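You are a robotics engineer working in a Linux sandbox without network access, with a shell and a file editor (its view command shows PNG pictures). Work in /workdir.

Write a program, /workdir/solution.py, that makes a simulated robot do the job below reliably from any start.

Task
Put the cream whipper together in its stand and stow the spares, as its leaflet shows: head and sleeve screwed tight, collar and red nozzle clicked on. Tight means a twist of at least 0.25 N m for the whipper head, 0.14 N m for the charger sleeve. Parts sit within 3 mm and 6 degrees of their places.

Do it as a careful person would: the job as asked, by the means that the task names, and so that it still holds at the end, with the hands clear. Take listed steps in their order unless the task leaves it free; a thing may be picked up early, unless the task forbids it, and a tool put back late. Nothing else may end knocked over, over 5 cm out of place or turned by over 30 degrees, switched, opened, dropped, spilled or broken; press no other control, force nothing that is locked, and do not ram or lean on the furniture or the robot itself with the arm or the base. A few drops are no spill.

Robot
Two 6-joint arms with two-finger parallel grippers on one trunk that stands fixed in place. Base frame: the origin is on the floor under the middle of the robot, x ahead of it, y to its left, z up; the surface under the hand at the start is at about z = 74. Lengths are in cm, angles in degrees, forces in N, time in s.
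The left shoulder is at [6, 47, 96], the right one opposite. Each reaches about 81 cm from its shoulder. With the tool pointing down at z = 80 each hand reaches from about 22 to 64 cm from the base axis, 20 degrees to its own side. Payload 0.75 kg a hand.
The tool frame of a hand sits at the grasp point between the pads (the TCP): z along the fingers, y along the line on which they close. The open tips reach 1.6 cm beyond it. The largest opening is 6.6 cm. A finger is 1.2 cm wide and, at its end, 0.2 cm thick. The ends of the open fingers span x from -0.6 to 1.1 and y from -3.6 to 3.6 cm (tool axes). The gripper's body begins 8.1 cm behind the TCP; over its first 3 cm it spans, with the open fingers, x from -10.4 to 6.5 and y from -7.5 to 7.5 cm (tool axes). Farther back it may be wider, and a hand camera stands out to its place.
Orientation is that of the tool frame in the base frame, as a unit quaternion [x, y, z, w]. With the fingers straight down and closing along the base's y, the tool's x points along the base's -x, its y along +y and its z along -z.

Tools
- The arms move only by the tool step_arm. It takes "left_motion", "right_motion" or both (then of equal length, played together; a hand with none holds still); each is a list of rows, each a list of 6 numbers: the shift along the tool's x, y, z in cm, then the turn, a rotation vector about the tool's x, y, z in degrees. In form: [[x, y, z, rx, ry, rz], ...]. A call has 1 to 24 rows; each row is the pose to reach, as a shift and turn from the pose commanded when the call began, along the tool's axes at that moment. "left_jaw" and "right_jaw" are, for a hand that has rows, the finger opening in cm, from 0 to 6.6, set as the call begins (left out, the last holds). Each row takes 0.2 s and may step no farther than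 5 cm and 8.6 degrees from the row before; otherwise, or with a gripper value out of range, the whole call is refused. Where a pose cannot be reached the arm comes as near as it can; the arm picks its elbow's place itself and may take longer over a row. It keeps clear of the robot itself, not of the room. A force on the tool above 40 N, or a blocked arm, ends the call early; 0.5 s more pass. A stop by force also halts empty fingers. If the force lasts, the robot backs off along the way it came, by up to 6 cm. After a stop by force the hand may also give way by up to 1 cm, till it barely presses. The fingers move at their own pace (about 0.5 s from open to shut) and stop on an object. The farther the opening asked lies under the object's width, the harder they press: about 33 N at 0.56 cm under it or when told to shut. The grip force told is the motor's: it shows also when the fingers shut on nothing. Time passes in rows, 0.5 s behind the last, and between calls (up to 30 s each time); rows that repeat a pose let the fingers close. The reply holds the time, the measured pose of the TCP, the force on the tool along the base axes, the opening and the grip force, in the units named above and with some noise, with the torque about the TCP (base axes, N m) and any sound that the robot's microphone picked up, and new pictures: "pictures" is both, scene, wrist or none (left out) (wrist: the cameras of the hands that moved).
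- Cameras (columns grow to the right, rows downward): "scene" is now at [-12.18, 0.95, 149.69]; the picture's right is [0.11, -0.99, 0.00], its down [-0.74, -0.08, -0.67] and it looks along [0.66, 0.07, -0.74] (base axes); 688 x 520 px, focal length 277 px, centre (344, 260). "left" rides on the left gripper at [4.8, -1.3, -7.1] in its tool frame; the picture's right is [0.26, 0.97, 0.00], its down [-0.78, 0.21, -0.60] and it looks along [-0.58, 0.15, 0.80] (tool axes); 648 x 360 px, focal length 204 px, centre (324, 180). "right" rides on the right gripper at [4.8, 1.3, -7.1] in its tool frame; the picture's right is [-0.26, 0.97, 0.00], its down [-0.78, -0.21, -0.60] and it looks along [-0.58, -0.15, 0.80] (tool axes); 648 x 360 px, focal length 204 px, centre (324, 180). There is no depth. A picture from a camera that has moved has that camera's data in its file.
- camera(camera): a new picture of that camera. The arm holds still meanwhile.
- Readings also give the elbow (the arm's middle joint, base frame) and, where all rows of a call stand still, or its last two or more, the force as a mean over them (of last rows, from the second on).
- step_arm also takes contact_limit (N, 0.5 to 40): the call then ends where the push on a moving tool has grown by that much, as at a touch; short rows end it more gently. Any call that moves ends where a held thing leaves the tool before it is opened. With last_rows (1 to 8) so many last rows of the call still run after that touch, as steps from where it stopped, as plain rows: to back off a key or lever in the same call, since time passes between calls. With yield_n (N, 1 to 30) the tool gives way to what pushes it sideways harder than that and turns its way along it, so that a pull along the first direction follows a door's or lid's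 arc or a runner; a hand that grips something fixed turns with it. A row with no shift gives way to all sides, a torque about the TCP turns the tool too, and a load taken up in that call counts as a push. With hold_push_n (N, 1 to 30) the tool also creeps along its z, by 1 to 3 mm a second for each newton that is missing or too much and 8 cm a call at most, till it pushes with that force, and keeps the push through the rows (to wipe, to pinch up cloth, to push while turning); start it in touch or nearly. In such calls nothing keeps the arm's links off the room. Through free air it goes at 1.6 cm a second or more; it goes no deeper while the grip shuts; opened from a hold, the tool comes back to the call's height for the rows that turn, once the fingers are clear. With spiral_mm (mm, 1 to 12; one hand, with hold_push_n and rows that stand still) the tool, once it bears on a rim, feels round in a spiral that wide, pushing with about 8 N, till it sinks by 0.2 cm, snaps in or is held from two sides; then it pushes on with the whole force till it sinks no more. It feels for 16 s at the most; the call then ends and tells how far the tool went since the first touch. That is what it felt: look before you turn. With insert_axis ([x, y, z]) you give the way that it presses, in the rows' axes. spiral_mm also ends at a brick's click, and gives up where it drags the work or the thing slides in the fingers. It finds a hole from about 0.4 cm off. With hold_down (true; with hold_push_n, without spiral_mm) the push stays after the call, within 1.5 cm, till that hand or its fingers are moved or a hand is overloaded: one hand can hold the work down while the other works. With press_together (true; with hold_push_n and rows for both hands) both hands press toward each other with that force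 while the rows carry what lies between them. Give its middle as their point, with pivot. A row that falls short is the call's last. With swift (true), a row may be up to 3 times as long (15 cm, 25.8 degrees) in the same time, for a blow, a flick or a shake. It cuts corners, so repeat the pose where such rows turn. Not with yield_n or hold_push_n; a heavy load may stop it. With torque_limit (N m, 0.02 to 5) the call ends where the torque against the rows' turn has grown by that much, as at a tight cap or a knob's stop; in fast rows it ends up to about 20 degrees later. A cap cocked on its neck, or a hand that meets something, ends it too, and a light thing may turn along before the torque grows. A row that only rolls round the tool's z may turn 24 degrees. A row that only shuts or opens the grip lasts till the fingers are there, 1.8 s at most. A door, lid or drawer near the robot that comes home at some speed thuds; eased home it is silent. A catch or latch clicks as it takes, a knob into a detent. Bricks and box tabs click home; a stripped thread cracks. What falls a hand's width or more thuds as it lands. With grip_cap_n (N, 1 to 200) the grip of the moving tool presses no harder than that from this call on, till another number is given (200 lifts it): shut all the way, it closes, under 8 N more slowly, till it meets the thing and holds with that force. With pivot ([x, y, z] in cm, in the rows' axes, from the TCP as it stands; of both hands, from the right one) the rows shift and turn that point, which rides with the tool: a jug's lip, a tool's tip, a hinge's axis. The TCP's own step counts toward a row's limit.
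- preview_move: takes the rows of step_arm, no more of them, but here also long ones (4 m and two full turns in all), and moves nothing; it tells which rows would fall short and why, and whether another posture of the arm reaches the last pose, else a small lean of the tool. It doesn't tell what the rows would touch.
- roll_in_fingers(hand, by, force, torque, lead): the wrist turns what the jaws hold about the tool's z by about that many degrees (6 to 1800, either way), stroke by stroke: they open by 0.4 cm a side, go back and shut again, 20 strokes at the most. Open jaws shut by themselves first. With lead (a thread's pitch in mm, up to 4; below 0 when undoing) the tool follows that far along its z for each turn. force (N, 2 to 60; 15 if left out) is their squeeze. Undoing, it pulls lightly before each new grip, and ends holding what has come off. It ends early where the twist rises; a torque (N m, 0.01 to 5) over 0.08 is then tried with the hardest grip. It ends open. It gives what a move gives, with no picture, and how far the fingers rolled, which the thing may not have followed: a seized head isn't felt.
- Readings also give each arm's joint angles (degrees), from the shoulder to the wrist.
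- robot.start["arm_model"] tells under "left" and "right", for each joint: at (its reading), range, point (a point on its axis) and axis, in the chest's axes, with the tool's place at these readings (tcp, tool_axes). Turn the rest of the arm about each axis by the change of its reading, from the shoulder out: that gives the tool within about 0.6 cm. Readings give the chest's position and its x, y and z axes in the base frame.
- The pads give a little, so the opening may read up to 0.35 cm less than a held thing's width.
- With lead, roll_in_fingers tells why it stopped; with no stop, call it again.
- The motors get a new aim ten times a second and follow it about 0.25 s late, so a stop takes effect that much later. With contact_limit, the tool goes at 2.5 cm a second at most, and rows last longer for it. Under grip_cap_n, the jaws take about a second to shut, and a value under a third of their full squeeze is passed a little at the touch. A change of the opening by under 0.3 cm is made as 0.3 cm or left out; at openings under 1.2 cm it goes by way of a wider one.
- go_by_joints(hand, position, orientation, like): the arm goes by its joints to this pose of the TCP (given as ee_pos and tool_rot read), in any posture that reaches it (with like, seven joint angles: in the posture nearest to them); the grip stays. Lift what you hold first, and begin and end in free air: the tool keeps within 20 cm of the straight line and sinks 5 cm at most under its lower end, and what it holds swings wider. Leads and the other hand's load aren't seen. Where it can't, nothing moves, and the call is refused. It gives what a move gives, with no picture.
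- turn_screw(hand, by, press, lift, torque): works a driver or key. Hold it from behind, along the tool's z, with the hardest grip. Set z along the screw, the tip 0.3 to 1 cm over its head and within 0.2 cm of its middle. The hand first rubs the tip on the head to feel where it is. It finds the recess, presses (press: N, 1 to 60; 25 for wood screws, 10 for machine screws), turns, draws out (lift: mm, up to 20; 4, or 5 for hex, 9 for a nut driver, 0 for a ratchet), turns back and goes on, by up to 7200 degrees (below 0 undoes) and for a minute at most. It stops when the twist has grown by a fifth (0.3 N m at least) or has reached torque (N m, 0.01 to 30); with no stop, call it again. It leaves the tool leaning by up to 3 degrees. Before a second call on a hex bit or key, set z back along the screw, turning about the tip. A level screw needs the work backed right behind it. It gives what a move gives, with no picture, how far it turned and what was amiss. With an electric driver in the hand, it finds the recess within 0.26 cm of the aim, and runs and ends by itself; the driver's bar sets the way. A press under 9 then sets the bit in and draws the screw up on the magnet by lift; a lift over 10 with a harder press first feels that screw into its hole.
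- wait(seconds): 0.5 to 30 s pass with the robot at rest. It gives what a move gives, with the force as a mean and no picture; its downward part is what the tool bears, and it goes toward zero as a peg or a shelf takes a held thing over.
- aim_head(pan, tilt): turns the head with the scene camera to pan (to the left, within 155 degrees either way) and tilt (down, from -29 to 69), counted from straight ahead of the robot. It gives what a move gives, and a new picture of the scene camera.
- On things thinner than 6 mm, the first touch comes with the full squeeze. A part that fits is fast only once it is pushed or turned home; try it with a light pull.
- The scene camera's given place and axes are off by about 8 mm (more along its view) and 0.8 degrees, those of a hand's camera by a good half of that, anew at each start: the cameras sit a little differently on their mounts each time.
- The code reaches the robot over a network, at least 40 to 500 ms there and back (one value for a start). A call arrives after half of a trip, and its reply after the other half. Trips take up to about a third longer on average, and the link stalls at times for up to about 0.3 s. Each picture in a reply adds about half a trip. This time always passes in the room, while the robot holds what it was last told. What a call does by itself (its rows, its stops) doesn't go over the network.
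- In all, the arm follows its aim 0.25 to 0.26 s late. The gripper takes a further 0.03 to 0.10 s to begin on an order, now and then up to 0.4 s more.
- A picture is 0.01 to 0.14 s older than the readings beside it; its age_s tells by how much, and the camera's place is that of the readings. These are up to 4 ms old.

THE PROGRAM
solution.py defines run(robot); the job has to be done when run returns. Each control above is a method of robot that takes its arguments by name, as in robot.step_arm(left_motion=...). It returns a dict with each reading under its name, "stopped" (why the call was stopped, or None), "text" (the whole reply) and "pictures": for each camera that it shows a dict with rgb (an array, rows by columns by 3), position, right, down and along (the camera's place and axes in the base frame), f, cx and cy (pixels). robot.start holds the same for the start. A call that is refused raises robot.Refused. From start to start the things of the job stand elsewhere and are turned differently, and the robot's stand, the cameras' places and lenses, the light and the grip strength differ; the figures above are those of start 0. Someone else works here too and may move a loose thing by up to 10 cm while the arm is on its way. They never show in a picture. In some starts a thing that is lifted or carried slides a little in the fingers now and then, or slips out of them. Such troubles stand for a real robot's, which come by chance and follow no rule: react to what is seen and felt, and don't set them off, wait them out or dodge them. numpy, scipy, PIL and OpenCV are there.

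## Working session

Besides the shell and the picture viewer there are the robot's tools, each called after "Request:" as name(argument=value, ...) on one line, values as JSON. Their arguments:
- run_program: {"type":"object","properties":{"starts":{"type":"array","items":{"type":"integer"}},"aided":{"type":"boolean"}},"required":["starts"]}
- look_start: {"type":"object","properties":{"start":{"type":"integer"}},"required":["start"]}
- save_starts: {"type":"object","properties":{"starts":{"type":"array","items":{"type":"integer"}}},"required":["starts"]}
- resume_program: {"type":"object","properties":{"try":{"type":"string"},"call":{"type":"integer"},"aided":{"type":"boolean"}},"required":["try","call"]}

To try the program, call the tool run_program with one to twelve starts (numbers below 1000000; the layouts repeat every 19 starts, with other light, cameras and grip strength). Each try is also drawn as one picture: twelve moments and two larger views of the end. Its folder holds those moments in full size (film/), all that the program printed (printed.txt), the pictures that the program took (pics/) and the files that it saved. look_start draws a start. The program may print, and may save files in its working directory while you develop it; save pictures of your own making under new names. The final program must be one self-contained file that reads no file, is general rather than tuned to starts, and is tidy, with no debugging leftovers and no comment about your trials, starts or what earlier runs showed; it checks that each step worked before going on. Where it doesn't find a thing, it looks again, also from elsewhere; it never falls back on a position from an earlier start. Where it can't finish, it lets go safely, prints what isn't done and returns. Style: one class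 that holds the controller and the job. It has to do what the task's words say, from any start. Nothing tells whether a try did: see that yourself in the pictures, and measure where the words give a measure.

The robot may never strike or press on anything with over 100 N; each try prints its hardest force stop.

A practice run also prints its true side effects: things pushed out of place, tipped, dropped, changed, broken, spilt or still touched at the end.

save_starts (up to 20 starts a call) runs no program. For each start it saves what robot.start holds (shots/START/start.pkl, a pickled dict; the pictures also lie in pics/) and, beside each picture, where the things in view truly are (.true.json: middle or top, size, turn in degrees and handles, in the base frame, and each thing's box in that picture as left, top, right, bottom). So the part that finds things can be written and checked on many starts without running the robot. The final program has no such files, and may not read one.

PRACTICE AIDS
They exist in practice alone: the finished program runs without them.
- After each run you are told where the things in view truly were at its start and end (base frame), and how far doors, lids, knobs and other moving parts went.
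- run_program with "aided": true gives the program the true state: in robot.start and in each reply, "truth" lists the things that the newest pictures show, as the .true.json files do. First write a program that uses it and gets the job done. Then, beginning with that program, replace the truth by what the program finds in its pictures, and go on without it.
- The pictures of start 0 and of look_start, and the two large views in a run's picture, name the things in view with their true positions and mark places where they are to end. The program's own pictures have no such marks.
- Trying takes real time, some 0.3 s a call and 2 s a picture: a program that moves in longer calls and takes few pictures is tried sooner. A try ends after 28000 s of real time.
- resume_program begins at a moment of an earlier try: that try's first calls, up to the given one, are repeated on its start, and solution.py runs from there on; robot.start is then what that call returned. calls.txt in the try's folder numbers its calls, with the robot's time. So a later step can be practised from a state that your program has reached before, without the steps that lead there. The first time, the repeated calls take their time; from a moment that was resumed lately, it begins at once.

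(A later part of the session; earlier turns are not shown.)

View /workdir/runs/037_start63/film.png

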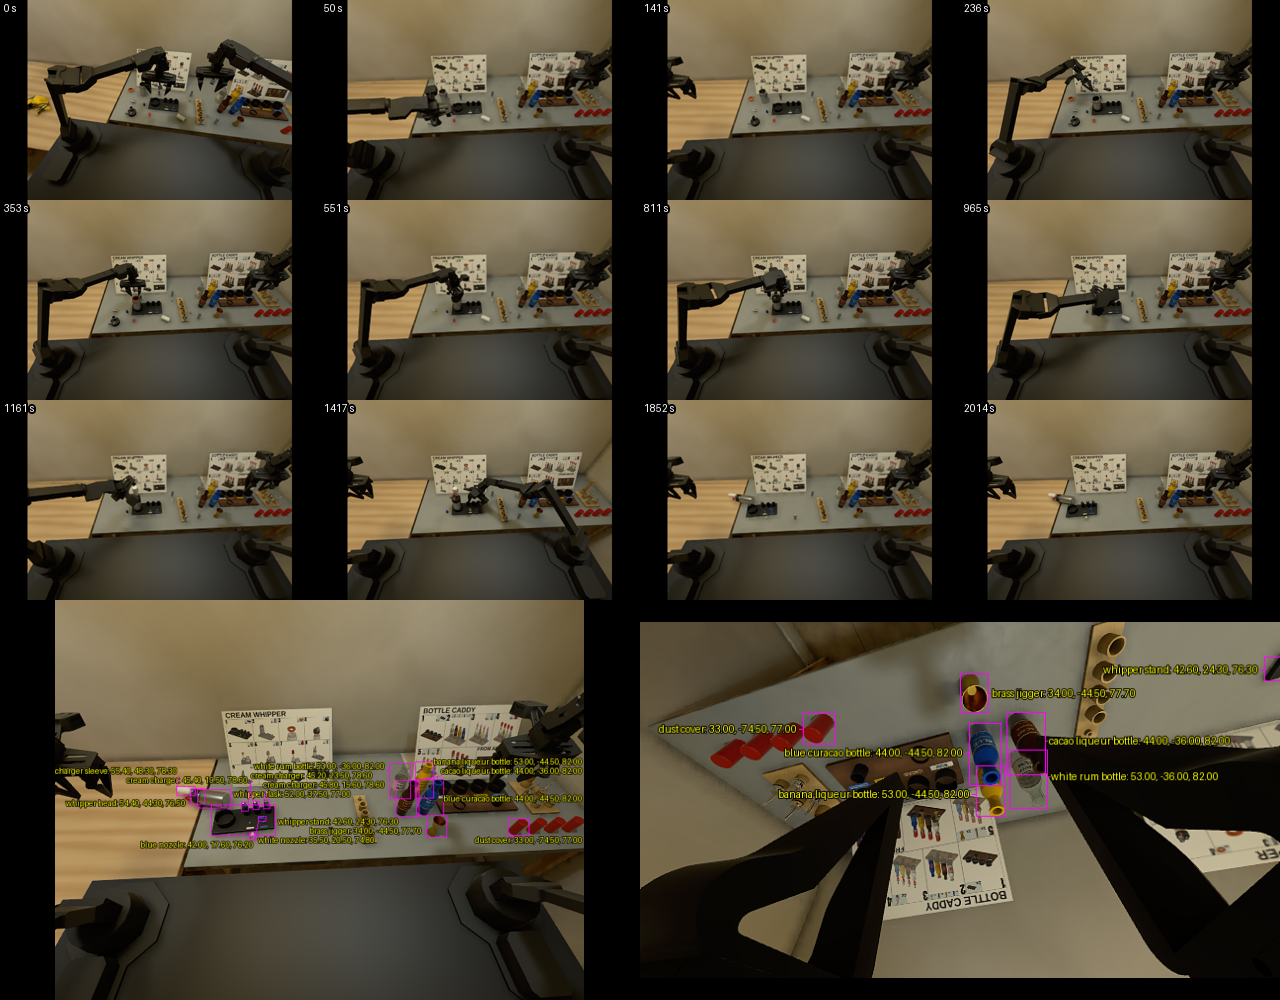

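```bash
cd /workdir && dev/lg 037_start63 640 712
```

```text
 642 1472 shut left blue nozzle . 1.68 -> None F [-2.2, 1.6, -0.1] jaw 1.47
 643 1474 insert left blue nozzle .
 646 1484 = held blue nozzle [40.49 -1.40 79.61] yaw 70 tilt 0 t-b [0.21 -0.10 0.07] yaw 90 tilt 1
 646 1484 slid? blue nozzle [0.4, 0.4, 0.42] False
 646 1484 = refit True moved [0.03 -0.01 -0.02] stand [42.80 6.04 76.20] yaw -89 tilt 0 t-b [0.30 -0.24 0.10] yaw -89 tilt 0
 648 1489 lower left . 70.00 0.05 3 -> [0.02 -0.00 0.07] F [-1.8, 3.5, 6.6] jaw 1.47
 649 1490 lower left . 70.00 0 4 -> [-0.00 -0.00 0.06] F [-0.2, 1.3, 3.4] jaw 1.47
 652 1495 is_home blue nozzle blue nozzle
 657 1505 home 0.50 of 0.55 [-0.14 0.07 0.10]
 657 1505 is_home blue nozzle blue nozzle -> True
 658 1505 = PEEK blue nozzle [40.36 -1.58 76.58] yaw 70 tilt 0 t-b [0.24 -0.12 0.10] yaw 89 tilt 0
 658 1505 = PEEK stand [42.80 6.04 76.20] yaw -89 tilt 0 t-b [0.30 -0.24 0.10] yaw -89 tilt 0
 658 1505 plan charger charger -> cost 1.8 right tilt 40 spin 350 stop None
 658 1505 plan charger charger -> cost 1.8 right tilt 40 spin 150 stop None
 658 1505 plan charger charger -> cost 2.0 right tilt 40 spin 350 stop None
 664 1527 = inspected charger [54.70 -14.61 77.27] yaw -0 tilt 0 t-b [0.20 -0.19 -0.07] yaw -107 tilt 0
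 664 1527 plan charger charger -> cost 1.8 right tilt 40 spin 350 stop None
 664 1527 inspect_seat right charger
 669 1540 = refit False moved [0.00 0.00 0.00] stand [42.80 6.04 76.30] yaw -89 tilt 0 t-b [2.30 2.76 0.00] yaw -79 tilt 0
 669 1540 search stand
 674 1557 !! stopped in row 21 (left hand): the force on the tool passed its limit at 40 N (the readings are from after the stop); the commanded pose is now the measured one stopped in row 21 (left hand): the f
 675 1559 !! stopped in row 9 (left hand): the force on the tool passed its limit at 40 N (the readings are from after the stop); the commanded pose is now the measured one stopped in row 9 (left hand): the for
 676 1561 !! stopped in row 8 (left hand): the force on the tool passed its limit at 41 N (the readings are from after the stop); the commanded pose is now the measured one stopped in row 8 (left hand): the for
 686 1587 !! heard: thud
 706 1637 TROUBLE the stand wasn't where it had been
 706 1637 recover
 706 1637 plan charger charger -> cost 2.8 left tilt 60 spin 270 stop None
 706 1637 plan charger charger -> cost 5.6 right tilt 10 spin 280 stop (array([33.00, 0.00, 74.00]), array([0.00, 0.00, 1.00]))
 706 1637 plan charger charger -> cost 5.5 right tilt 20 spin 30 stop (array([33.00, 0.00, 74.00]), array([0.00, 0.00, 1.00]))
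 711 1667 = inspected charger [30.54 -20.68 78.32] yaw -0 tilt 0 t-b [0.26 -0.12 -0.12] yaw 110 tilt 0
 711 1667 plan charger charger -> cost 2.7 left tilt 60 spin 270 stop None
```

```bash
cd /workdir && cat dev/src/00_head.py dev/src/05_geom.py dev/src/09_kinds.py
```

```text
"""Puts a cream whipper together in its stand and stows the spares, with two soft arms.

Lengths are in cm, angles in degrees, forces in N.  A pose is a pair (position, rotation matrix).
A part's own frame has its origin in the middle of its foot and its z along its axis.
"""
from contextlib import suppress
from itertools import product
from types import SimpleNamespace as Record

import cv2
import numpy as np
from scipy.spatial.transform import Rotation

X, Y, Z = np.eye(3)
DOWN = np.diag([-1.0, 1.0, -1.0])
NUDGES = np.vstack([np.zeros(6), np.eye(6)])
TABLE = 74.0
TABLETOP = TABLE * Z, np.eye(3)
FAINT = 0.012
TINT_AXES = np.float32([[1 / 3, 1, 0], [1 / 3, -1, -1], [1 / 3, 0, 1]])

# ---------------------------------------------------------------- the robot
UPPER_ARM = np.array([5.955, 0.0, 30.0])
FOREARM = 30.0
HAND = 19.975
JOINT_LOW = np.array([-100, -95, 20, -168, 12, -170.0])
JOINT_HIGH = np.array([125, 68, 165, 168, 121, 170.0])
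ERROR_SPREAD = [1.5, 0.4, 0.4, 4, 4, 4, 0.02, 0.02, 0.02, 0.12, 0.12, 0.12, 0.4, 0.4, 0.3, 0.25, 0.25, 0.01]
STIFFNESS = np.array([43, 265, 227, 78, 37, 10.4])
JOINT_SCATTER = np.array([0.06, 0.03, 0.07, 0, 0, 0.03])
DEAD_BAND = np.array([0.29, 0.66, 0.36, 0.13, 0.09, 0.37])
MOUNTS = {"left": ([4.842, -1.303, -7.035], [-31.19, -24.02, 72.40]),
          "right": ([4.825, 1.377, -7.204], [-25.72, -33.39, 100.83])}
# Straight pieces of a finger's outline: both ends (y counts from the jaw), the bright side, samples.
FINGER_EDGES = [([-0.238, 0.024, 1.2], [-2.415, 0.630, -4.8], 1, 14),
                ([0.7, -0.005, 1.487], [0.1, -0.005, 1.487], 1, 4),
                ([1.7, 2.085, -2.8], [0.892, 0.326, 1.2], 1, 12),
                ([1.0, 0.717, -5.662], [1.5, 0.717, -5.662], -1, 5),
                ([1.737, 0.666, -5.15], [1.116, 0.600, -4.5], -1, 5)]
# Convex pieces of a finger by their corners: z, distance from the jaw, half width.
FINGER_PIECES = [[(1.49, 0, 0.49), (1.49, 0.2, 0.49), (-5, 0.65, 2.84), (-4.4, 2.8, 1.68)],
                 [(z, out, half) for z, half in ((-4.1, 1.6), (-4.9, 2.4), (-5.5, 2.65), (-6.4, 2.3))
                  for out in (0.6, 3.2)] + [(-8.1, 0.8, 1.7), (-8.1, 3.4, 1.7)]]
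WIDE = 6.6
ROOM = 0.8
PAD = np.array([0.33, 0, 1.1])
# Balls that cover the gripper's body in the tool frame: x, y, z, radius.
BODY_BALLS = ([(x, y, -9.5, 1.7) for x in (-1.7, 2.3) for y in (-6.3, -3.8, -1.3, 1.3, 3.8, 6.3)]
              + [(5.1, y, -7.6, 1.7) for y in (-1.3, 1.3)]
              + [(x, y, z, 2.3) for x, z in ((-7.2, -11.6), (-9.7, -11.2), (-4.8, -14)) for y in (-1, 1)]
              + [(0, 0, z, 3.4) for z in (-12.5, -16, -20)])
PARKED = np.array([0.0, -35, 115, 0, 90, 0])
SURVEY = {"left": [[-14, -4, 116, 26, 76, -98], [2, -24, 132, 6, 74, -82], [14, -2, 114, -34, 48, -138],
                   [48, -20, 134, -46, 50, -68], [60, -16, 130, -44, 70, -42], [70, 44, 46, -42, 88, -116],
                   [50, 48, 34, 18, 102, 52], [72, -6, 118, -22, 60, 88], [-10, -8, 116, 40, 42, 126]],
          "right": [[-6, -38, 154, 58, 20, 120], [-4, 4, 110, 28, 38, 140], [-4, 16, 96, 58, 62, 58],
                    [30, 32, 62, 44, 82, 58], [80, 34, 64, -44, 80, 104], [62, -26, 134, -34, 72, -22],
                    [34, -14, 134, -36, 20, -128], [64, 44, 38, -24, 90, -114], [38, 16, 88, -38, 74, -138],
                    [20, 28, 68, 8, 90, -70], [22, -20, 124, -24, 54, -68]]}
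# A grip's tilts against a part's axis, and its spins about that axis.
TILTS = np.arange(-150, 151, 10.0)
SPINS = np.arange(0, 360, 10.0)
# The heights above its place on the table at which a part and the hand around it need room.
ON_TABLE = (0, 1.5, 3)


def turn(vector):
    """The rotation matrix of a rotation vector, or of many."""
    return Rotation.from_rotvec(np.array(vector, float), degrees=True).as_matrix()


def turn_of(matrix):
    """The rotation vector of a rotation matrix, or of many."""
    return Rotation.from_matrix(matrix).as_rotvec(degrees=True)


def about(axis, angle):
    """Rotation matrices about one unit axis by any array of angles."""
    angle = np.radians(angle)[..., None, None]
    cross = np.array([[0, -axis[2], axis[1]], [axis[2], 0, -axis[0]], [-axis[1], axis[0], 0]])
    return np.eye(3) + np.sin(angle) * cross + (1 - np.cos(angle)) * (cross @ cross)


def norm(vectors):
    return np.sqrt(np.sum(np.square(vectors), axis=-1))


def unit(vectors):
    return vectors / np.maximum(norm(vectors), 1e-9)[..., None]


def angle_between(a, b):
    return np.degrees(np.arccos(np.clip(np.sum(unit(a) * unit(b), axis=-1), -1, 1)))


def heading(vector):
    return np.degrees(np.arctan2(vector[..., 1], vector[..., 0]))


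def swing(a, b):
    """The least rotation that takes direction a to direction b."""
    axis = np.cross(a, b)
    if norm(axis) < 1e-6:
        axis = np.cross(a, X if abs(a[0]) < 0.8 else Y)
    return turn(unit(axis) * angle_between(a, b))


def compose(a, b):
    """Pose b, given in the frame of pose a, in the frame that a is given in."""
    return a[0] + (a[1] @ np.asarray(b[0], float)[..., None])[..., 0], a[1] @ b[1]


def inverse(pose):
    back = np.swapaxes(pose[1], -1, -2)
    return -(back @ pose[0][..., None])[..., 0], back


def disc(radius, step):
    """Level shifts on a grid, up to a radius."""
    ticks = np.arange(-int(radius / step), int(radius / step) + 1) * step
    shifts = np.array(list(product(ticks, ticks, [0.0])))
    return shifts[norm(shifts) <= radius]


def project(view, points):
    """Pixels of points in a picture; what lies behind the camera lands far outside."""
    local = (points - view.pose[0]) @ view.pose[1]
    return local[..., :2] / np.maximum(local[..., 2:], 1e-3) * view.f + view.centre


def rays(view, pixels):
    flat = (pixels - view.centre) / view.f
    return unit(np.concatenate([flat, np.ones_like(flat[..., :1])], -1) @ view.pose[1].T)


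def sample(image, pixels):
    """An image's values between its pixels, for any array of places."""
    flat = np.clip(pixels.reshape(-1, 2), -9, 9999).astype(np.float32)
    padded = np.concatenate([flat, np.zeros((256 - len(flat) % 256, 2), np.float32)])
    values = cv2.remap(image, padded.reshape(-1, 256, 2), None, cv2.INTER_LINEAR,
                       borderMode=cv2.BORDER_REPLICATE)
    return values.reshape(len(padded), -1)[:len(flat)].reshape(pixels.shape[:-1] + image.shape[2:])


def peak(curves, index):
    """The place of each curve's peak near the given index, finer than its samples."""
    index = np.clip(index, 1, curves.shape[1] - 2)
    before, at, after = (curves[np.arange(len(curves)), index + k] for k in (-1, 0, 1))
    return index + np.clip(0.5 * (before - after) / np.minimum(before - 2 * at + after, -1e-9), -1, 1)

# Each kind's shape, its tint against the table (brightness, red, blue), how well its edges usually match,
# how many there are, and the tilts at which it can rest.
KINDS = {name: Record(shape=shape, tint=np.array(tint), score=score, count=count, rests=rests)
         for name, shape, tint, score, count, rests in [
    ("block", BLOCK, (-0.2, 0.25, -0.5), 0.42, 1, [0]),
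    ("stand", STAND, (-1.25, 0.04, -0.06), 0.4, 1, [0]),
    ("brown bottle", BOTTLE, (-1.45, 0.3, -0.35), 0.45, 1, [0]),
    ("yellow bottle", BOTTLE, (-0.95, 0.2, -1.1), 0.35, 1, [0]),
    ("blue bottle", BOTTLE, (-1.15, 0, 0.3), 0.35, 1, [0]),
    ("jigger", JIGGER, (-1, 0.2, -1.1), 0.5, 1, [0]),
    ("flask", FLASK, (-0.4, 0, 0), 0.58, 1, [0]),
    ("head", HEAD, (-1, 0, 0), 0.55, 1, [0]),
    ("seal", SEAL, (-0.3, 0.55, -0.5), 0.7, 1, [0, 180]),
    ("red nozzle", NOZZLE, (-0.8, 1.05, -0.2), 0.5, 1, [105, 0]),
    ("blue nozzle", NOZZLE, (-1, -0.4, 0.5), 0.55, 1, [0, 105]),
    ("clear bottle", BOTTLE, (-0.4, 0, -0.05), 0.32, 1, [0]),
    ("sleeve", SLEEVE, (0.1, 0, 0), 0.55, 1, [90, 0, 180]),
    ("charger", CHARGER, (-0.5, 0, 0), 0.55, 4, [0, 90]),
    ("pin", PIN, (-0.7, 0.25, -0.8), 0.4, 1, [0, 90, 180]),
    ("collar", COLLAR, (-0.3, 0, 0), 0.35, 1, [90, 0]),
    ("white nozzle", NOZZLE, (-0.2, 0, 0), 0.38, 1, [0, 105])]}
# Each part's width between the fingers, the squeeze, and where it may be pinched, the best place first
# (height on the part, depth along the fingers, offset from its axis).
GRIPS = {name: Record(width=width, open=min(width + ROOM, WIDE), force=force, pinches=pinches)
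         for name, width, force, *pinches in [
    ("flask", 5.04, 200, (10.8, 1.0)),
    ("seal", 0.95, 15, (0.95, 1.1, 2.09), (0.95, 1.1, -2.09)),
    ("head", 6.0, 200, (1.3, 0.9)),
    ("pin", 1.2, 200, (1.3, 1.15), (1.1, 1.35)),
    ("collar", 2.1, 200, (1.2, 1.05), (1.2, 1.3)),
    ("charger", 1.8, 200, (5.0, 0.8), (5.0, 1.25), (3.6, 1.25), (2.3, 1.25)),
    ("sleeve", 3.1, 200, (4.7, 0.85), (5.0, 1.25), (3.0, 1.2), (1.2, 1.2)),
    *[(colour + " nozzle", 1.68, 200, (0.85, 1.15), (0.8, 1.33)) for colour in ("red", "white", "blue")]]}
# The leaflet's steps.  seat is the place of the part's foot on its host.  Above the seat, the part hangs free at
# clear, may bear on a rim at rim, and is surely in below caught.  slack is its play to the sides.
STEPS = [Record(**{"clear": rim, "click": False, "press": None, "thread": None, **more},
                rises=(more.get("lowest", 0.1), rim, more.get("clear", rim) + 2.2),
                number=number, kind=kind, host=host, seat=np.array(seat), rim=rim, caught=caught, slack=slack)
         for number, (kind, host, seat, rim, caught, slack, more) in enumerate([
    ("flask", "stand", CUP.at + 1.4 * Z, 2.0, 1.2, 0.2, {}),
    ("seal", "flask", 10.7 * Z, 0.8, 0.62, 0.2, {"lowest": 0.7, "press": (1.1, 4.0)}),
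    ("head", "flask", 10.2 * Z, 1.6, 1.1, 0.16,
     {"thread": Record(pitch=0.233, twist=0.25, press=32, lift=2.5, across=(2.65, 5.11))}),
    ("pin", "head", OUTLET.top - 0.88 * Z, 0.88, 0.55, 0.13, {}),
    ("collar", "head", OUTLET.at + 2.6 * Z, 0.82, 0.5, 0.11, {"clear": 1.65, "click": True, "press": (2.03, 1.3)}),
    ("red nozzle", "head", OUTLET.at + 4.65 * Z, 0.8, 0.5, 0.15, {"click": True, "press": (2.5, 0.5)}),
    ("charger", "head", INLET.at + 2.4 * Z, 1.6, 0.7, 0.3, {"clear": 2.8}),
    ("sleeve", "head", INLET.top - 1.4 * Z, 1.4, 0.95, 0.11,
     {"clear": 5.1, "thread": Record(pitch=0.15, twist=0.14, press=19, lift=0, across=None)}),
    ("white nozzle", "stand", PEGS[0].at + 1.4 * Z, 0.85, 0.45, 0.18, {}),
    ("blue nozzle", "stand", PEGS[1].at + 1.4 * Z, 0.85, 0.45, 0.18, {}),
    *[("charger", "stand", tube.at + 1.4 * Z, 2.0, 0.9, 0.3, {"clear": 3.2}) for tube in TUBES]])]
TURNS = 3
LEVELS = {"stand": TABLE, "flask": TABLE + 1.4, "head": TABLE + 11.6}
# The table as a map, at a height at which every part has some body.
CELL = 0.2
GROUND = np.stack(np.meshgrid(np.arange(20, 78, CELL), np.arange(-58, 56, CELL), TABLE + 0.9), -1)[:, :, 0]
```

```bash
cd /workdir && cat dev/src/10_arm.py
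```

```text
class Whipper:
    """The controller of both arms and the job that they do."""

    def __init__(self, robot):
        self.robot = robot
        self.reply = robot.start
        self.arms = []
        for name, side in (("left", -1), ("right", 1)):
            arm = Record(name=name, side=side, shoulder=np.array([6.0, -47.0 * side, 96.0]),
                         errors=np.zeros(18), mount=np.zeros(6), push=np.zeros(6), point=np.zeros(3),
                         jaw=WIDE, held=None, grip=None, width=0.0)
            self.read(arm)
            arm.aim = self.forward(arm, arm.q + self.lead(arm, arm.q))
            self.arms.append(arm)
        self.things = [Record(kind="deck", shape=DECK, pose=TABLETOP, host=None)]
        self.unknown = []
        self.snaps = 0
        self.last_seen = {}
        self.mounted = {}
        self.chance = np.random.default_rng(0)

    # ------------------------------------------------------------ kinematics
    @staticmethod
    def chain(arm, q):
        """Elbow, wrist, tool position and tool rotation, seen from the shoulder, for joint angles (..., 6)."""
        q = np.moveaxis(np.asarray(q, float), -1, 0)
        waist = about(Z, arm.side * q[0])
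        elbow = waist @ about(Y, q[1]) @ UPPER_ARM
        forearm = waist @ about(Y, q[1] + q[2])
        wrist = elbow + FOREARM * forearm[..., 2]
        tool = forearm @ about(Z, arm.side * q[3]) @ about(Y, q[4]) @ about(Z, arm.side * q[5])
        return elbow, wrist, wrist + HAND * tool[..., 2], tool

    def forward(self, arm, q):
        """Where the robot takes its tool to be at these joint readings."""
        place, rotation = self.chain(arm, q)[2:]
        return arm.shoulder + place, rotation

    @staticmethod
    def footing(arm, errors):
        """Where an arm truly stands.  Its errors are those of six joints, the camera's mount and the footing."""
        return arm.shoulder + errors[..., 12:15], turn(errors[..., 15:])

    def tool(self, arm, q=None, errors=None):
        """Where the tool truly is at these joint readings."""
        errors = arm.errors if errors is None else errors
        return compose(self.footing(arm, errors), self.chain(arm, (arm.q if q is None else q) + errors[..., :6])[2:])

    def joints_for(self, arm, pose):
        """The joint readings that truly put the tool at a pose, or at many."""
        pose = compose(inverse(self.footing(arm, arm.errors)), pose)
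        wrist = pose[0] - HAND * pose[1][..., 2]
        upper = norm(UPPER_ARM)
        span = np.clip(norm(wrist), 1.0, upper + FOREARM - 1e-6)
        slope = np.degrees(np.arctan2(norm(wrist[..., :2]), wrist[..., 2]))
        first = slope - np.degrees(np.arccos((upper ** 2 + span ** 2 - FOREARM ** 2) / (2 * upper * span)))
        second = slope + np.degrees(np.arccos((FOREARM ** 2 + span ** 2 - upper ** 2) / (2 * FOREARM * span)))
        first = first - angle_between(UPPER_ARM, Z)
        rest = np.swapaxes(about(Z, heading(wrist)) @ about(Y, second), -1, -2) @ pose[1]
        return np.stack([arm.side * heading(wrist), first, second - first, arm.side * heading(rest[..., 2]),
                         angle_between(rest[..., 2], Z), arm.side * heading(rest[..., 2, :] * [-1, 1, 1])],
                        -1) - arm.errors[:6]

    @staticmethod
    def leeway(q):
        """How far joint angles lie inside the range in which the arm works well."""
        return np.minimum(q - JOINT_LOW, JOINT_HIGH - q).min(-1)

    # ------------------------------------------------------------ moving
    def read(self, arm):
        """Takes the joint angles from the last reply, sharpened by the finer reading of the tool's pose."""
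        q = np.delete(np.array(self.reply[arm.name + "_joint angles"], float), 2)
        place, rotation = self.forward(arm, q + 0.1 * NUDGES)
        told = Rotation.from_quat(self.reply[arm.name + "_tool_rot"]).as_matrix()
        miss = np.hstack([5 * (place - self.reply[arm.name + "_ee_pos"]), 0.5 * turn_of(rotation @ told.T)])
        slope = (miss[1:] - miss[0]) / 0.1
        arm.q = q - np.linalg.solve(slope @ slope.T + np.eye(6), slope @ miss[0])
        arm.opening = self.reply[arm.name + "_opening"]

    def call(self, control, **arguments):
        try:
            reply = getattr(self.robot, control)(**arguments)
        except self.robot.Refused as refusal:
            raise RuntimeError(f"the robot refused a call: {refusal}") from refusal
        if "left_ee_pos" in reply:
            self.reply = reply
            for arm in self.arms:
                self.read(arm)
        self.snaps += any("heard" in line and "snap" in line for line in reply["text"].split("\n"))
        return reply

    def lead(self, arm, q, push=np.zeros(6)):
        """How far the soft joints have to be aimed ahead to bear their weight and to push.

        push is a force and a torque (N m) along the base axes, at the arm's point of work."""
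        elbow, wrist, place, rotation = self.chain(arm, (q + arm.errors[:6])[..., None, :] + 0.01 * NUDGES)
        push = np.asarray(push)[..., None, :]
        work = (0.06 * elbow[..., 2] + 0.08 * wrist[..., 2] + 0.4 * rotation[..., 2, 2]
                + 0.01 * ((place + rotation @ arm.point) * push[..., :3]).sum(-1))
        if arm.held:
            work += 0.01 * arm.held.shape.weight * place[..., 2]
        turned = 0.5 * np.cross(rotation[..., :1, :, :], rotation, axis=-2).sum(-1)
        work += (turned * push[..., 3:]).sum(-1)
        return np.degrees(np.degrees(work[..., 1:] - work[..., :1]) / 0.01 / STIFFNESS)

    def play(self, arm, aims, **options):
        """Sends tool poses as rows, with more between where a step is too long.  Tells whether all ran as asked."""
        poses = [arm.aim]
        for pose in zip(*aims):
            shift, rotation = pose[0] - poses[-1][0], turn_of(pose[1] @ poses[-1][1].T)
            count = int(max(norm(shift) / 4.9, norm(rotation) / 8.4)) + 1
            poses += [(pose[0] - share * shift, turn(-share * rotation) @ pose[1])
                      for share in np.arange(count)[::-1] / count]
        for first in range(1, len(poses), 24):
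            chunk = poses[first:first + 24]
            rows = [[*shift, *turn_of(rotation)] for shift, rotation in (compose(inverse(arm.aim), each) for each in chunk)]
            reply = self.call("step_arm", **{arm.name + "_motion": np.array(rows).tolist()}, **options)
            arm.aim = chunk[-1]
            if reply["stopped"] or "short by" in reply["text"]:
                arm.aim, arm.push = self.forward(arm, arm.q + self.lead(arm, arm.q)), np.zeros(6)
            if arm.held and ("left the tool" in reply["text"] or arm.opening < 0.3 * arm.width):
                thing, arm.held = arm.held, None
                self.forget(thing, self.tool(arm)[0])
                raise RuntimeError(f"the {thing.kind} slipped out of the fingers")
            if arm.aim is not chunk[-1]:
                return False
        return True

    def follow(self, arm, path, push=None, **options):
        """Drives the joint readings along a path, leading each joint by its friction's dead band.

        With a push the arm is in touch, and the push grows to that on the way.  Without one it ends in
        free air, where what remains of the error tells what the motors truly aim at.  They take up a new
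        aim only after a clear step, so the last rows step within the shoulder's dead band."""
        path = np.atleast_2d(path)
        pushes = np.linspace(arm.push, np.zeros(6) if push is None else push, len(path) + 1)[1:]
        lean = np.clip(np.diff(np.vstack([arm.q, path]), axis=0) / 0.01, -1, 1)
        aims = path + lean * DEAD_BAND + self.lead(arm, path, pushes)
        if push is None:
            rest = aims[-1] - lean[-1] * DEAD_BAND * [1, 1, 1, 0, 0, 1]
            aims = np.vstack([aims, aims[-1], rest + np.outer([0.35, -0.1], NUDGES[2]) * np.copysign(1, lean[-1, 1])])
        arm.push = pushes[-1]
        ran = self.play(arm, self.forward(arm, aims), **options)
        if ran and push is None:
            miss = np.clip(path[-1] - arm.q, -3, 3)
            arm.aim = self.forward(arm, aims[-1] - miss * np.clip(np.abs(miss), 0.35, 0.6))
        return ran

    def pace(self, arm, path, speed):
        """Rows along a dense joint path: gentle at both ends, and no longer than speed (cm a row) between."""
        place, rotation = self.forward(arm, path)
        turned = norm(turn_of(np.swapaxes(rotation[:-1], 1, 2) @ rotation[1:]))
        effort = np.max([norm(np.diff(place, axis=0)) / speed, turned / min(6.8, 4 * speed),
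                         np.abs(np.diff(path, axis=0)).max(1) / 10], axis=0)
        clock = np.concatenate([[0], np.cumsum(effort + 1e-9)])
        count = int(np.ceil(clock[-1] + min(1.5, clock[-1])))
        steps = np.minimum(1, np.minimum(0.6 * np.arange(1, count + 1), 0.3 * np.arange(count, 0, -1) + 0.05))
        ticks = np.cumsum(steps) / steps.sum() * clock[-1]
        return np.stack([np.interp(ticks, clock, angles) for angles in path.T], 1)

    def line(self, arm, start, end, count=12):
        """Joint readings along the straight way between two tool poses."""
        share = np.linspace(0, 1, count)[:, None]
        return self.joints_for(arm, (start[0] + share * (end[0] - start[0]),
                                     turn(share * turn_of(end[1] @ start[1].T)) @ start[1]))

    def slide(self, arm, pose, speed=1.0, push=None, **options):
        """Moves the tool straight to a pose."""
        path = self.line(arm, self.tool(arm), pose)
        if self.leeway(path[1:]).min() < min(-8, self.leeway(path[0])) or np.abs(np.diff(path, axis=0)).max() > 90:
            raise RuntimeError(f"the {arm.name} arm can't make a straight move")
        goal = self.sparing(arm, path[-1])
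        path = np.where(goal == arm.q, goal, path + np.linspace(0, goal - path[-1], len(path)))
        return self.follow(arm, self.pace(arm, path, speed), push, **options)

    def sparing(self, arm, goal):
        """A posture that brings the point of work to the same place, but spares sticky joints small moves."""
        place, rotation = self.tool(arm, goal + 0.01 * NUDGES)
        place = place + rotation @ arm.point
        slope = np.hstack([(place[1:] - place[0]) * [1, 1, 0.5], 0.07 * turn_of(rotation[1:] @ rotation[0].T)]) / 0.01
        choices = []
        for still in product((False, True), (False, True), (False, True), [False], [False], (False, True)):
            still = np.array(still)
            q = np.where(still, arm.q, goal)
            q[~still] -= np.linalg.lstsq(slope[~still].T, (q - goal) @ slope, rcond=0.01)[0]
            choices.append((np.sum(((q - goal) @ slope) ** 2) + np.sum(JOINT_SCATTER[~still] ** 2), q))
        return min(choices, key=lambda choice: choice[0])[1]

    def settle(self, arm, pose, within=0.05, tries=5):
        """Nudges the tool in free air until it rests at a pose; its height counts less."""
        for tried in range(tries):
            place, rotation = self.tool(arm)
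            miss = place - pose[0] + (rotation - pose[1]) @ arm.point
            if norm(miss * [1, 1, 0.4]) < within * (1 + tried / 3) and norm(turn_of(rotation @ pose[1].T)) < 1.5:
                break
            self.slide(arm, pose)

    def set_jaw(self, arm, opening, force=200, rows=2):
        """Opens or shuts the fingers while the arm holds still."""
        arm.jaw = float(np.clip(opening, 0, WIDE))
        still = np.tile(arm.aim[0], (rows, 1)), np.tile(arm.aim[1], (rows, 1, 1))
        self.play(arm, still, grip_cap_n=force, **{arm.name + "_jaw": arm.jaw})
```

```bash
cd /workdir && cat dev/src/20_plan.py
```

```text
    # ------------------------------------------------------------ keeping clear
    @staticmethod
    def hand_balls(opening):
        """Balls over the fingers and the gripper's body, in the tool frame."""
        balls = []
        for depth in (0, 0.5, 1.1, 1.8, 2.6, 3.5, 4.5, 5.5, 6.6, 8.0):
            wedge = min(depth, 6.8)
            for out, half in ((0.1 * wedge, 0.5 + 0.34 * wedge), (0.2 + 0.44 * wedge, 0.5 + 0.24 * wedge)):
                across = (-half, 0, half) if depth < 3 else np.linspace(-half, half, 4)
                balls += [(0.33 + x, side * (opening / 2 + out), 1.52 - depth, 0.03 * depth)
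                          for x in across for side in (-1, 1)]
        return np.array(balls + BODY_BALLS)

    def load_balls(self, thing, grip):
        """Balls over a held thing, in the tool frame."""
        shape = thing.shape
        heights = np.linspace(0, shape.height, 2 + int(shape.height / 1.5))
        rim = about(Z, np.arange(0, 360, 45)) @ X * shape.span
        points = (rim[:, None] + np.outer(heights, Z)).reshape(-1, 3)
        return np.column_stack([grip[0] + points @ grip[1].T, np.zeros(len(points))])

    def arm_balls(self, arm, q, on_tool):
        """Centres (postures, balls, 3) and radii of the balls over a whole arm."""
        elbow, wrist, place, rotation = self.chain(arm, np.atleast_2d(q) + arm.errors[:6])
        foot = self.footing(arm, arm.errors)
        share = np.linspace(0, 0.88, 7)[:, None]
        centres = np.concatenate([place[:, None] + on_tool[:, :3] @ np.swapaxes(rotation, 1, 2),
                                  elbow[:, None] + share * (wrist - elbow)[:, None]], 1)
        return foot[0] + centres @ foot[1].T, np.concatenate([on_tool[:, 3], np.full(len(share), 3.8)])

    @staticmethod
    def distance_to(thing, points, knobs_only=False):
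        """How far points lie outside the solids of a thing, or just those beside its axis."""
        local = (points - thing.pose[0]) @ thing.pose[1]
        least = np.full(points.shape[:-1], 99.0)
        for x, y, low, high, half_x, half_y, radius in thing.shape.knobs if knobs_only else thing.shape.solids:
            over_x, over_y = np.abs(local[..., 0] - x) - half_x, np.abs(local[..., 1] - y) - half_y
            aside = (np.hypot(np.maximum(over_x, 0), np.maximum(over_y, 0))
                     + np.minimum(np.maximum(over_x, over_y), 0) - radius)
            above = np.maximum(low - local[..., 2], local[..., 2] - high)
            least = np.minimum(least, np.hypot(np.maximum(aside, 0), np.maximum(above, 0))
                               + np.minimum(np.maximum(aside, above), 0))
        return least

    def clearance(self, arm, q, opening=None, work=None, partner=None):
        """The least gap (up to 5 cm) between an arm with its load and all else, for each posture.

        With a part to work on, that part doesn't count, the fingertips may graze the table, and
        gaps count for less the farther they are from the fingers."""
        on_tool = self.hand_balls(arm.opening if opening is None else opening)
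        if arm.held and not work:
            on_tool = np.vstack([on_tool, self.load_balls(arm.held, arm.grip)])
        centres, radii = self.arm_balls(arm, q, on_tool)
        gaps = centres[..., 2] - TABLE - radii
        gaps = np.minimum(np.where(bool(work) & (radii < 0.1), np.maximum(8 * gaps, 0.14 + 0.3 * gaps), gaps), 5.0)
        for thing in self.things + self.unknown:
            near = norm(centres - self.middle(thing)) < thing.shape.bound + radii + 5
            if near.any() and thing is not arm.held:
                gaps[near] = np.minimum(gaps[near], self.distance_to(thing, centres[near], thing is work)
                                        - np.broadcast_to(radii, near.shape)[near])
        if partner:
            theirs, their_radii = self.arm_balls(partner, partner.q, np.array([(0, 0, -2, 6), (-2, 0, -11, 11)]))
            for centre, radius in zip(theirs[0], their_radii):
                near = norm(centres[:, 0] - centre) < 40
                gaps[near] = np.minimum(gaps[near], norm(centres[near] - centre) - radii - radius)
        bulk = np.minimum(radii, 1.8) * bool(work)
        return ((gaps + 0.35 * bulk) / (1 + 1.6 * bulk)).min(1)

    def partner(self, arm):
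        return self.arms[arm.side < 0]

    @staticmethod
    def middle(thing):
        return thing.pose[0] + thing.pose[1][:, 2] * thing.shape.height / 2

    def route(self, arm, goal, margin=2.5):
        """A joint path to a posture that keeps a margin, or near its ends at least the room it has there."""
        ends = np.array([arm.q, goal])
        room = self.clearance(arm, ends, partner=self.partner(arm)) - 0.25

        def leg(a, b):
            path = np.linspace(a, b, 2 + int((np.abs(b - a) / [1.5, 1.5, 2, 4, 4, 8]).max()))
            away = (np.abs(path[:, None] - ends) * [1, 1, 1, 0.3, 0.3, 0.1]).max(2)
            needed = np.minimum(margin, (room + 0.12 * away).min(1))
            for stride in (5, 1):
                if (self.clearance(arm, path[::stride], partner=self.partner(arm)) < needed[::stride]).any():
                    return None
            return path

        def raised(q, rise, back):
            return np.clip(q + [0, -back, back - rise, 0, rise, 0], JOINT_LOW + 1, JOINT_HIGH - 1)

        detours = [[]] + [[raised(ends.mean(0), rise, rise / 2)] for rise in (8, 16, 26)]
        detours += [[raised(arm.q, rise, back), raised(goal, rise, back)]
                    for rise, back in ((8, 8), (16, 14), (26, 24), (20, 40), (40, 40))]
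        detours += [[raised(q, *self.chance.uniform([0, -5], 45)) + self.chance.normal(size=6) * [8, 0, 0, 0, 0, 0]
                     for q in ends] for _ in range(60)]
        for stops in detours:
            stops, legs = [arm.q, *stops, goal], []
            while len(legs) < len(stops) - 1 and (not legs or legs[-1] is not None):
                legs.append(leg(stops[len(legs)], stops[len(legs) + 1]))
            if legs[-1] is not None:
                return np.vstack(legs)
        raise RuntimeError(f"no free way for the {arm.name} arm")

    def travel(self, arm, goal):
        """Takes an arm through free air to a posture, with the other arm out of the way."""
        if goal is not PARKED:
            self.park(self.partner(arm))
        for speed in (3.5, 2.0, 1.2):
            if self.follow(arm, self.pace(arm, self.route(arm, np.array(goal, float)), speed)):
                if np.abs(arm.q - goal).max() < 4:
                    return
        raise RuntimeError(f"the {arm.name} arm is held up on its way")

    def park(self, arm):
        if np.abs(arm.q - PARKED).max() > 5:
            self.travel(arm, PARKED)
```

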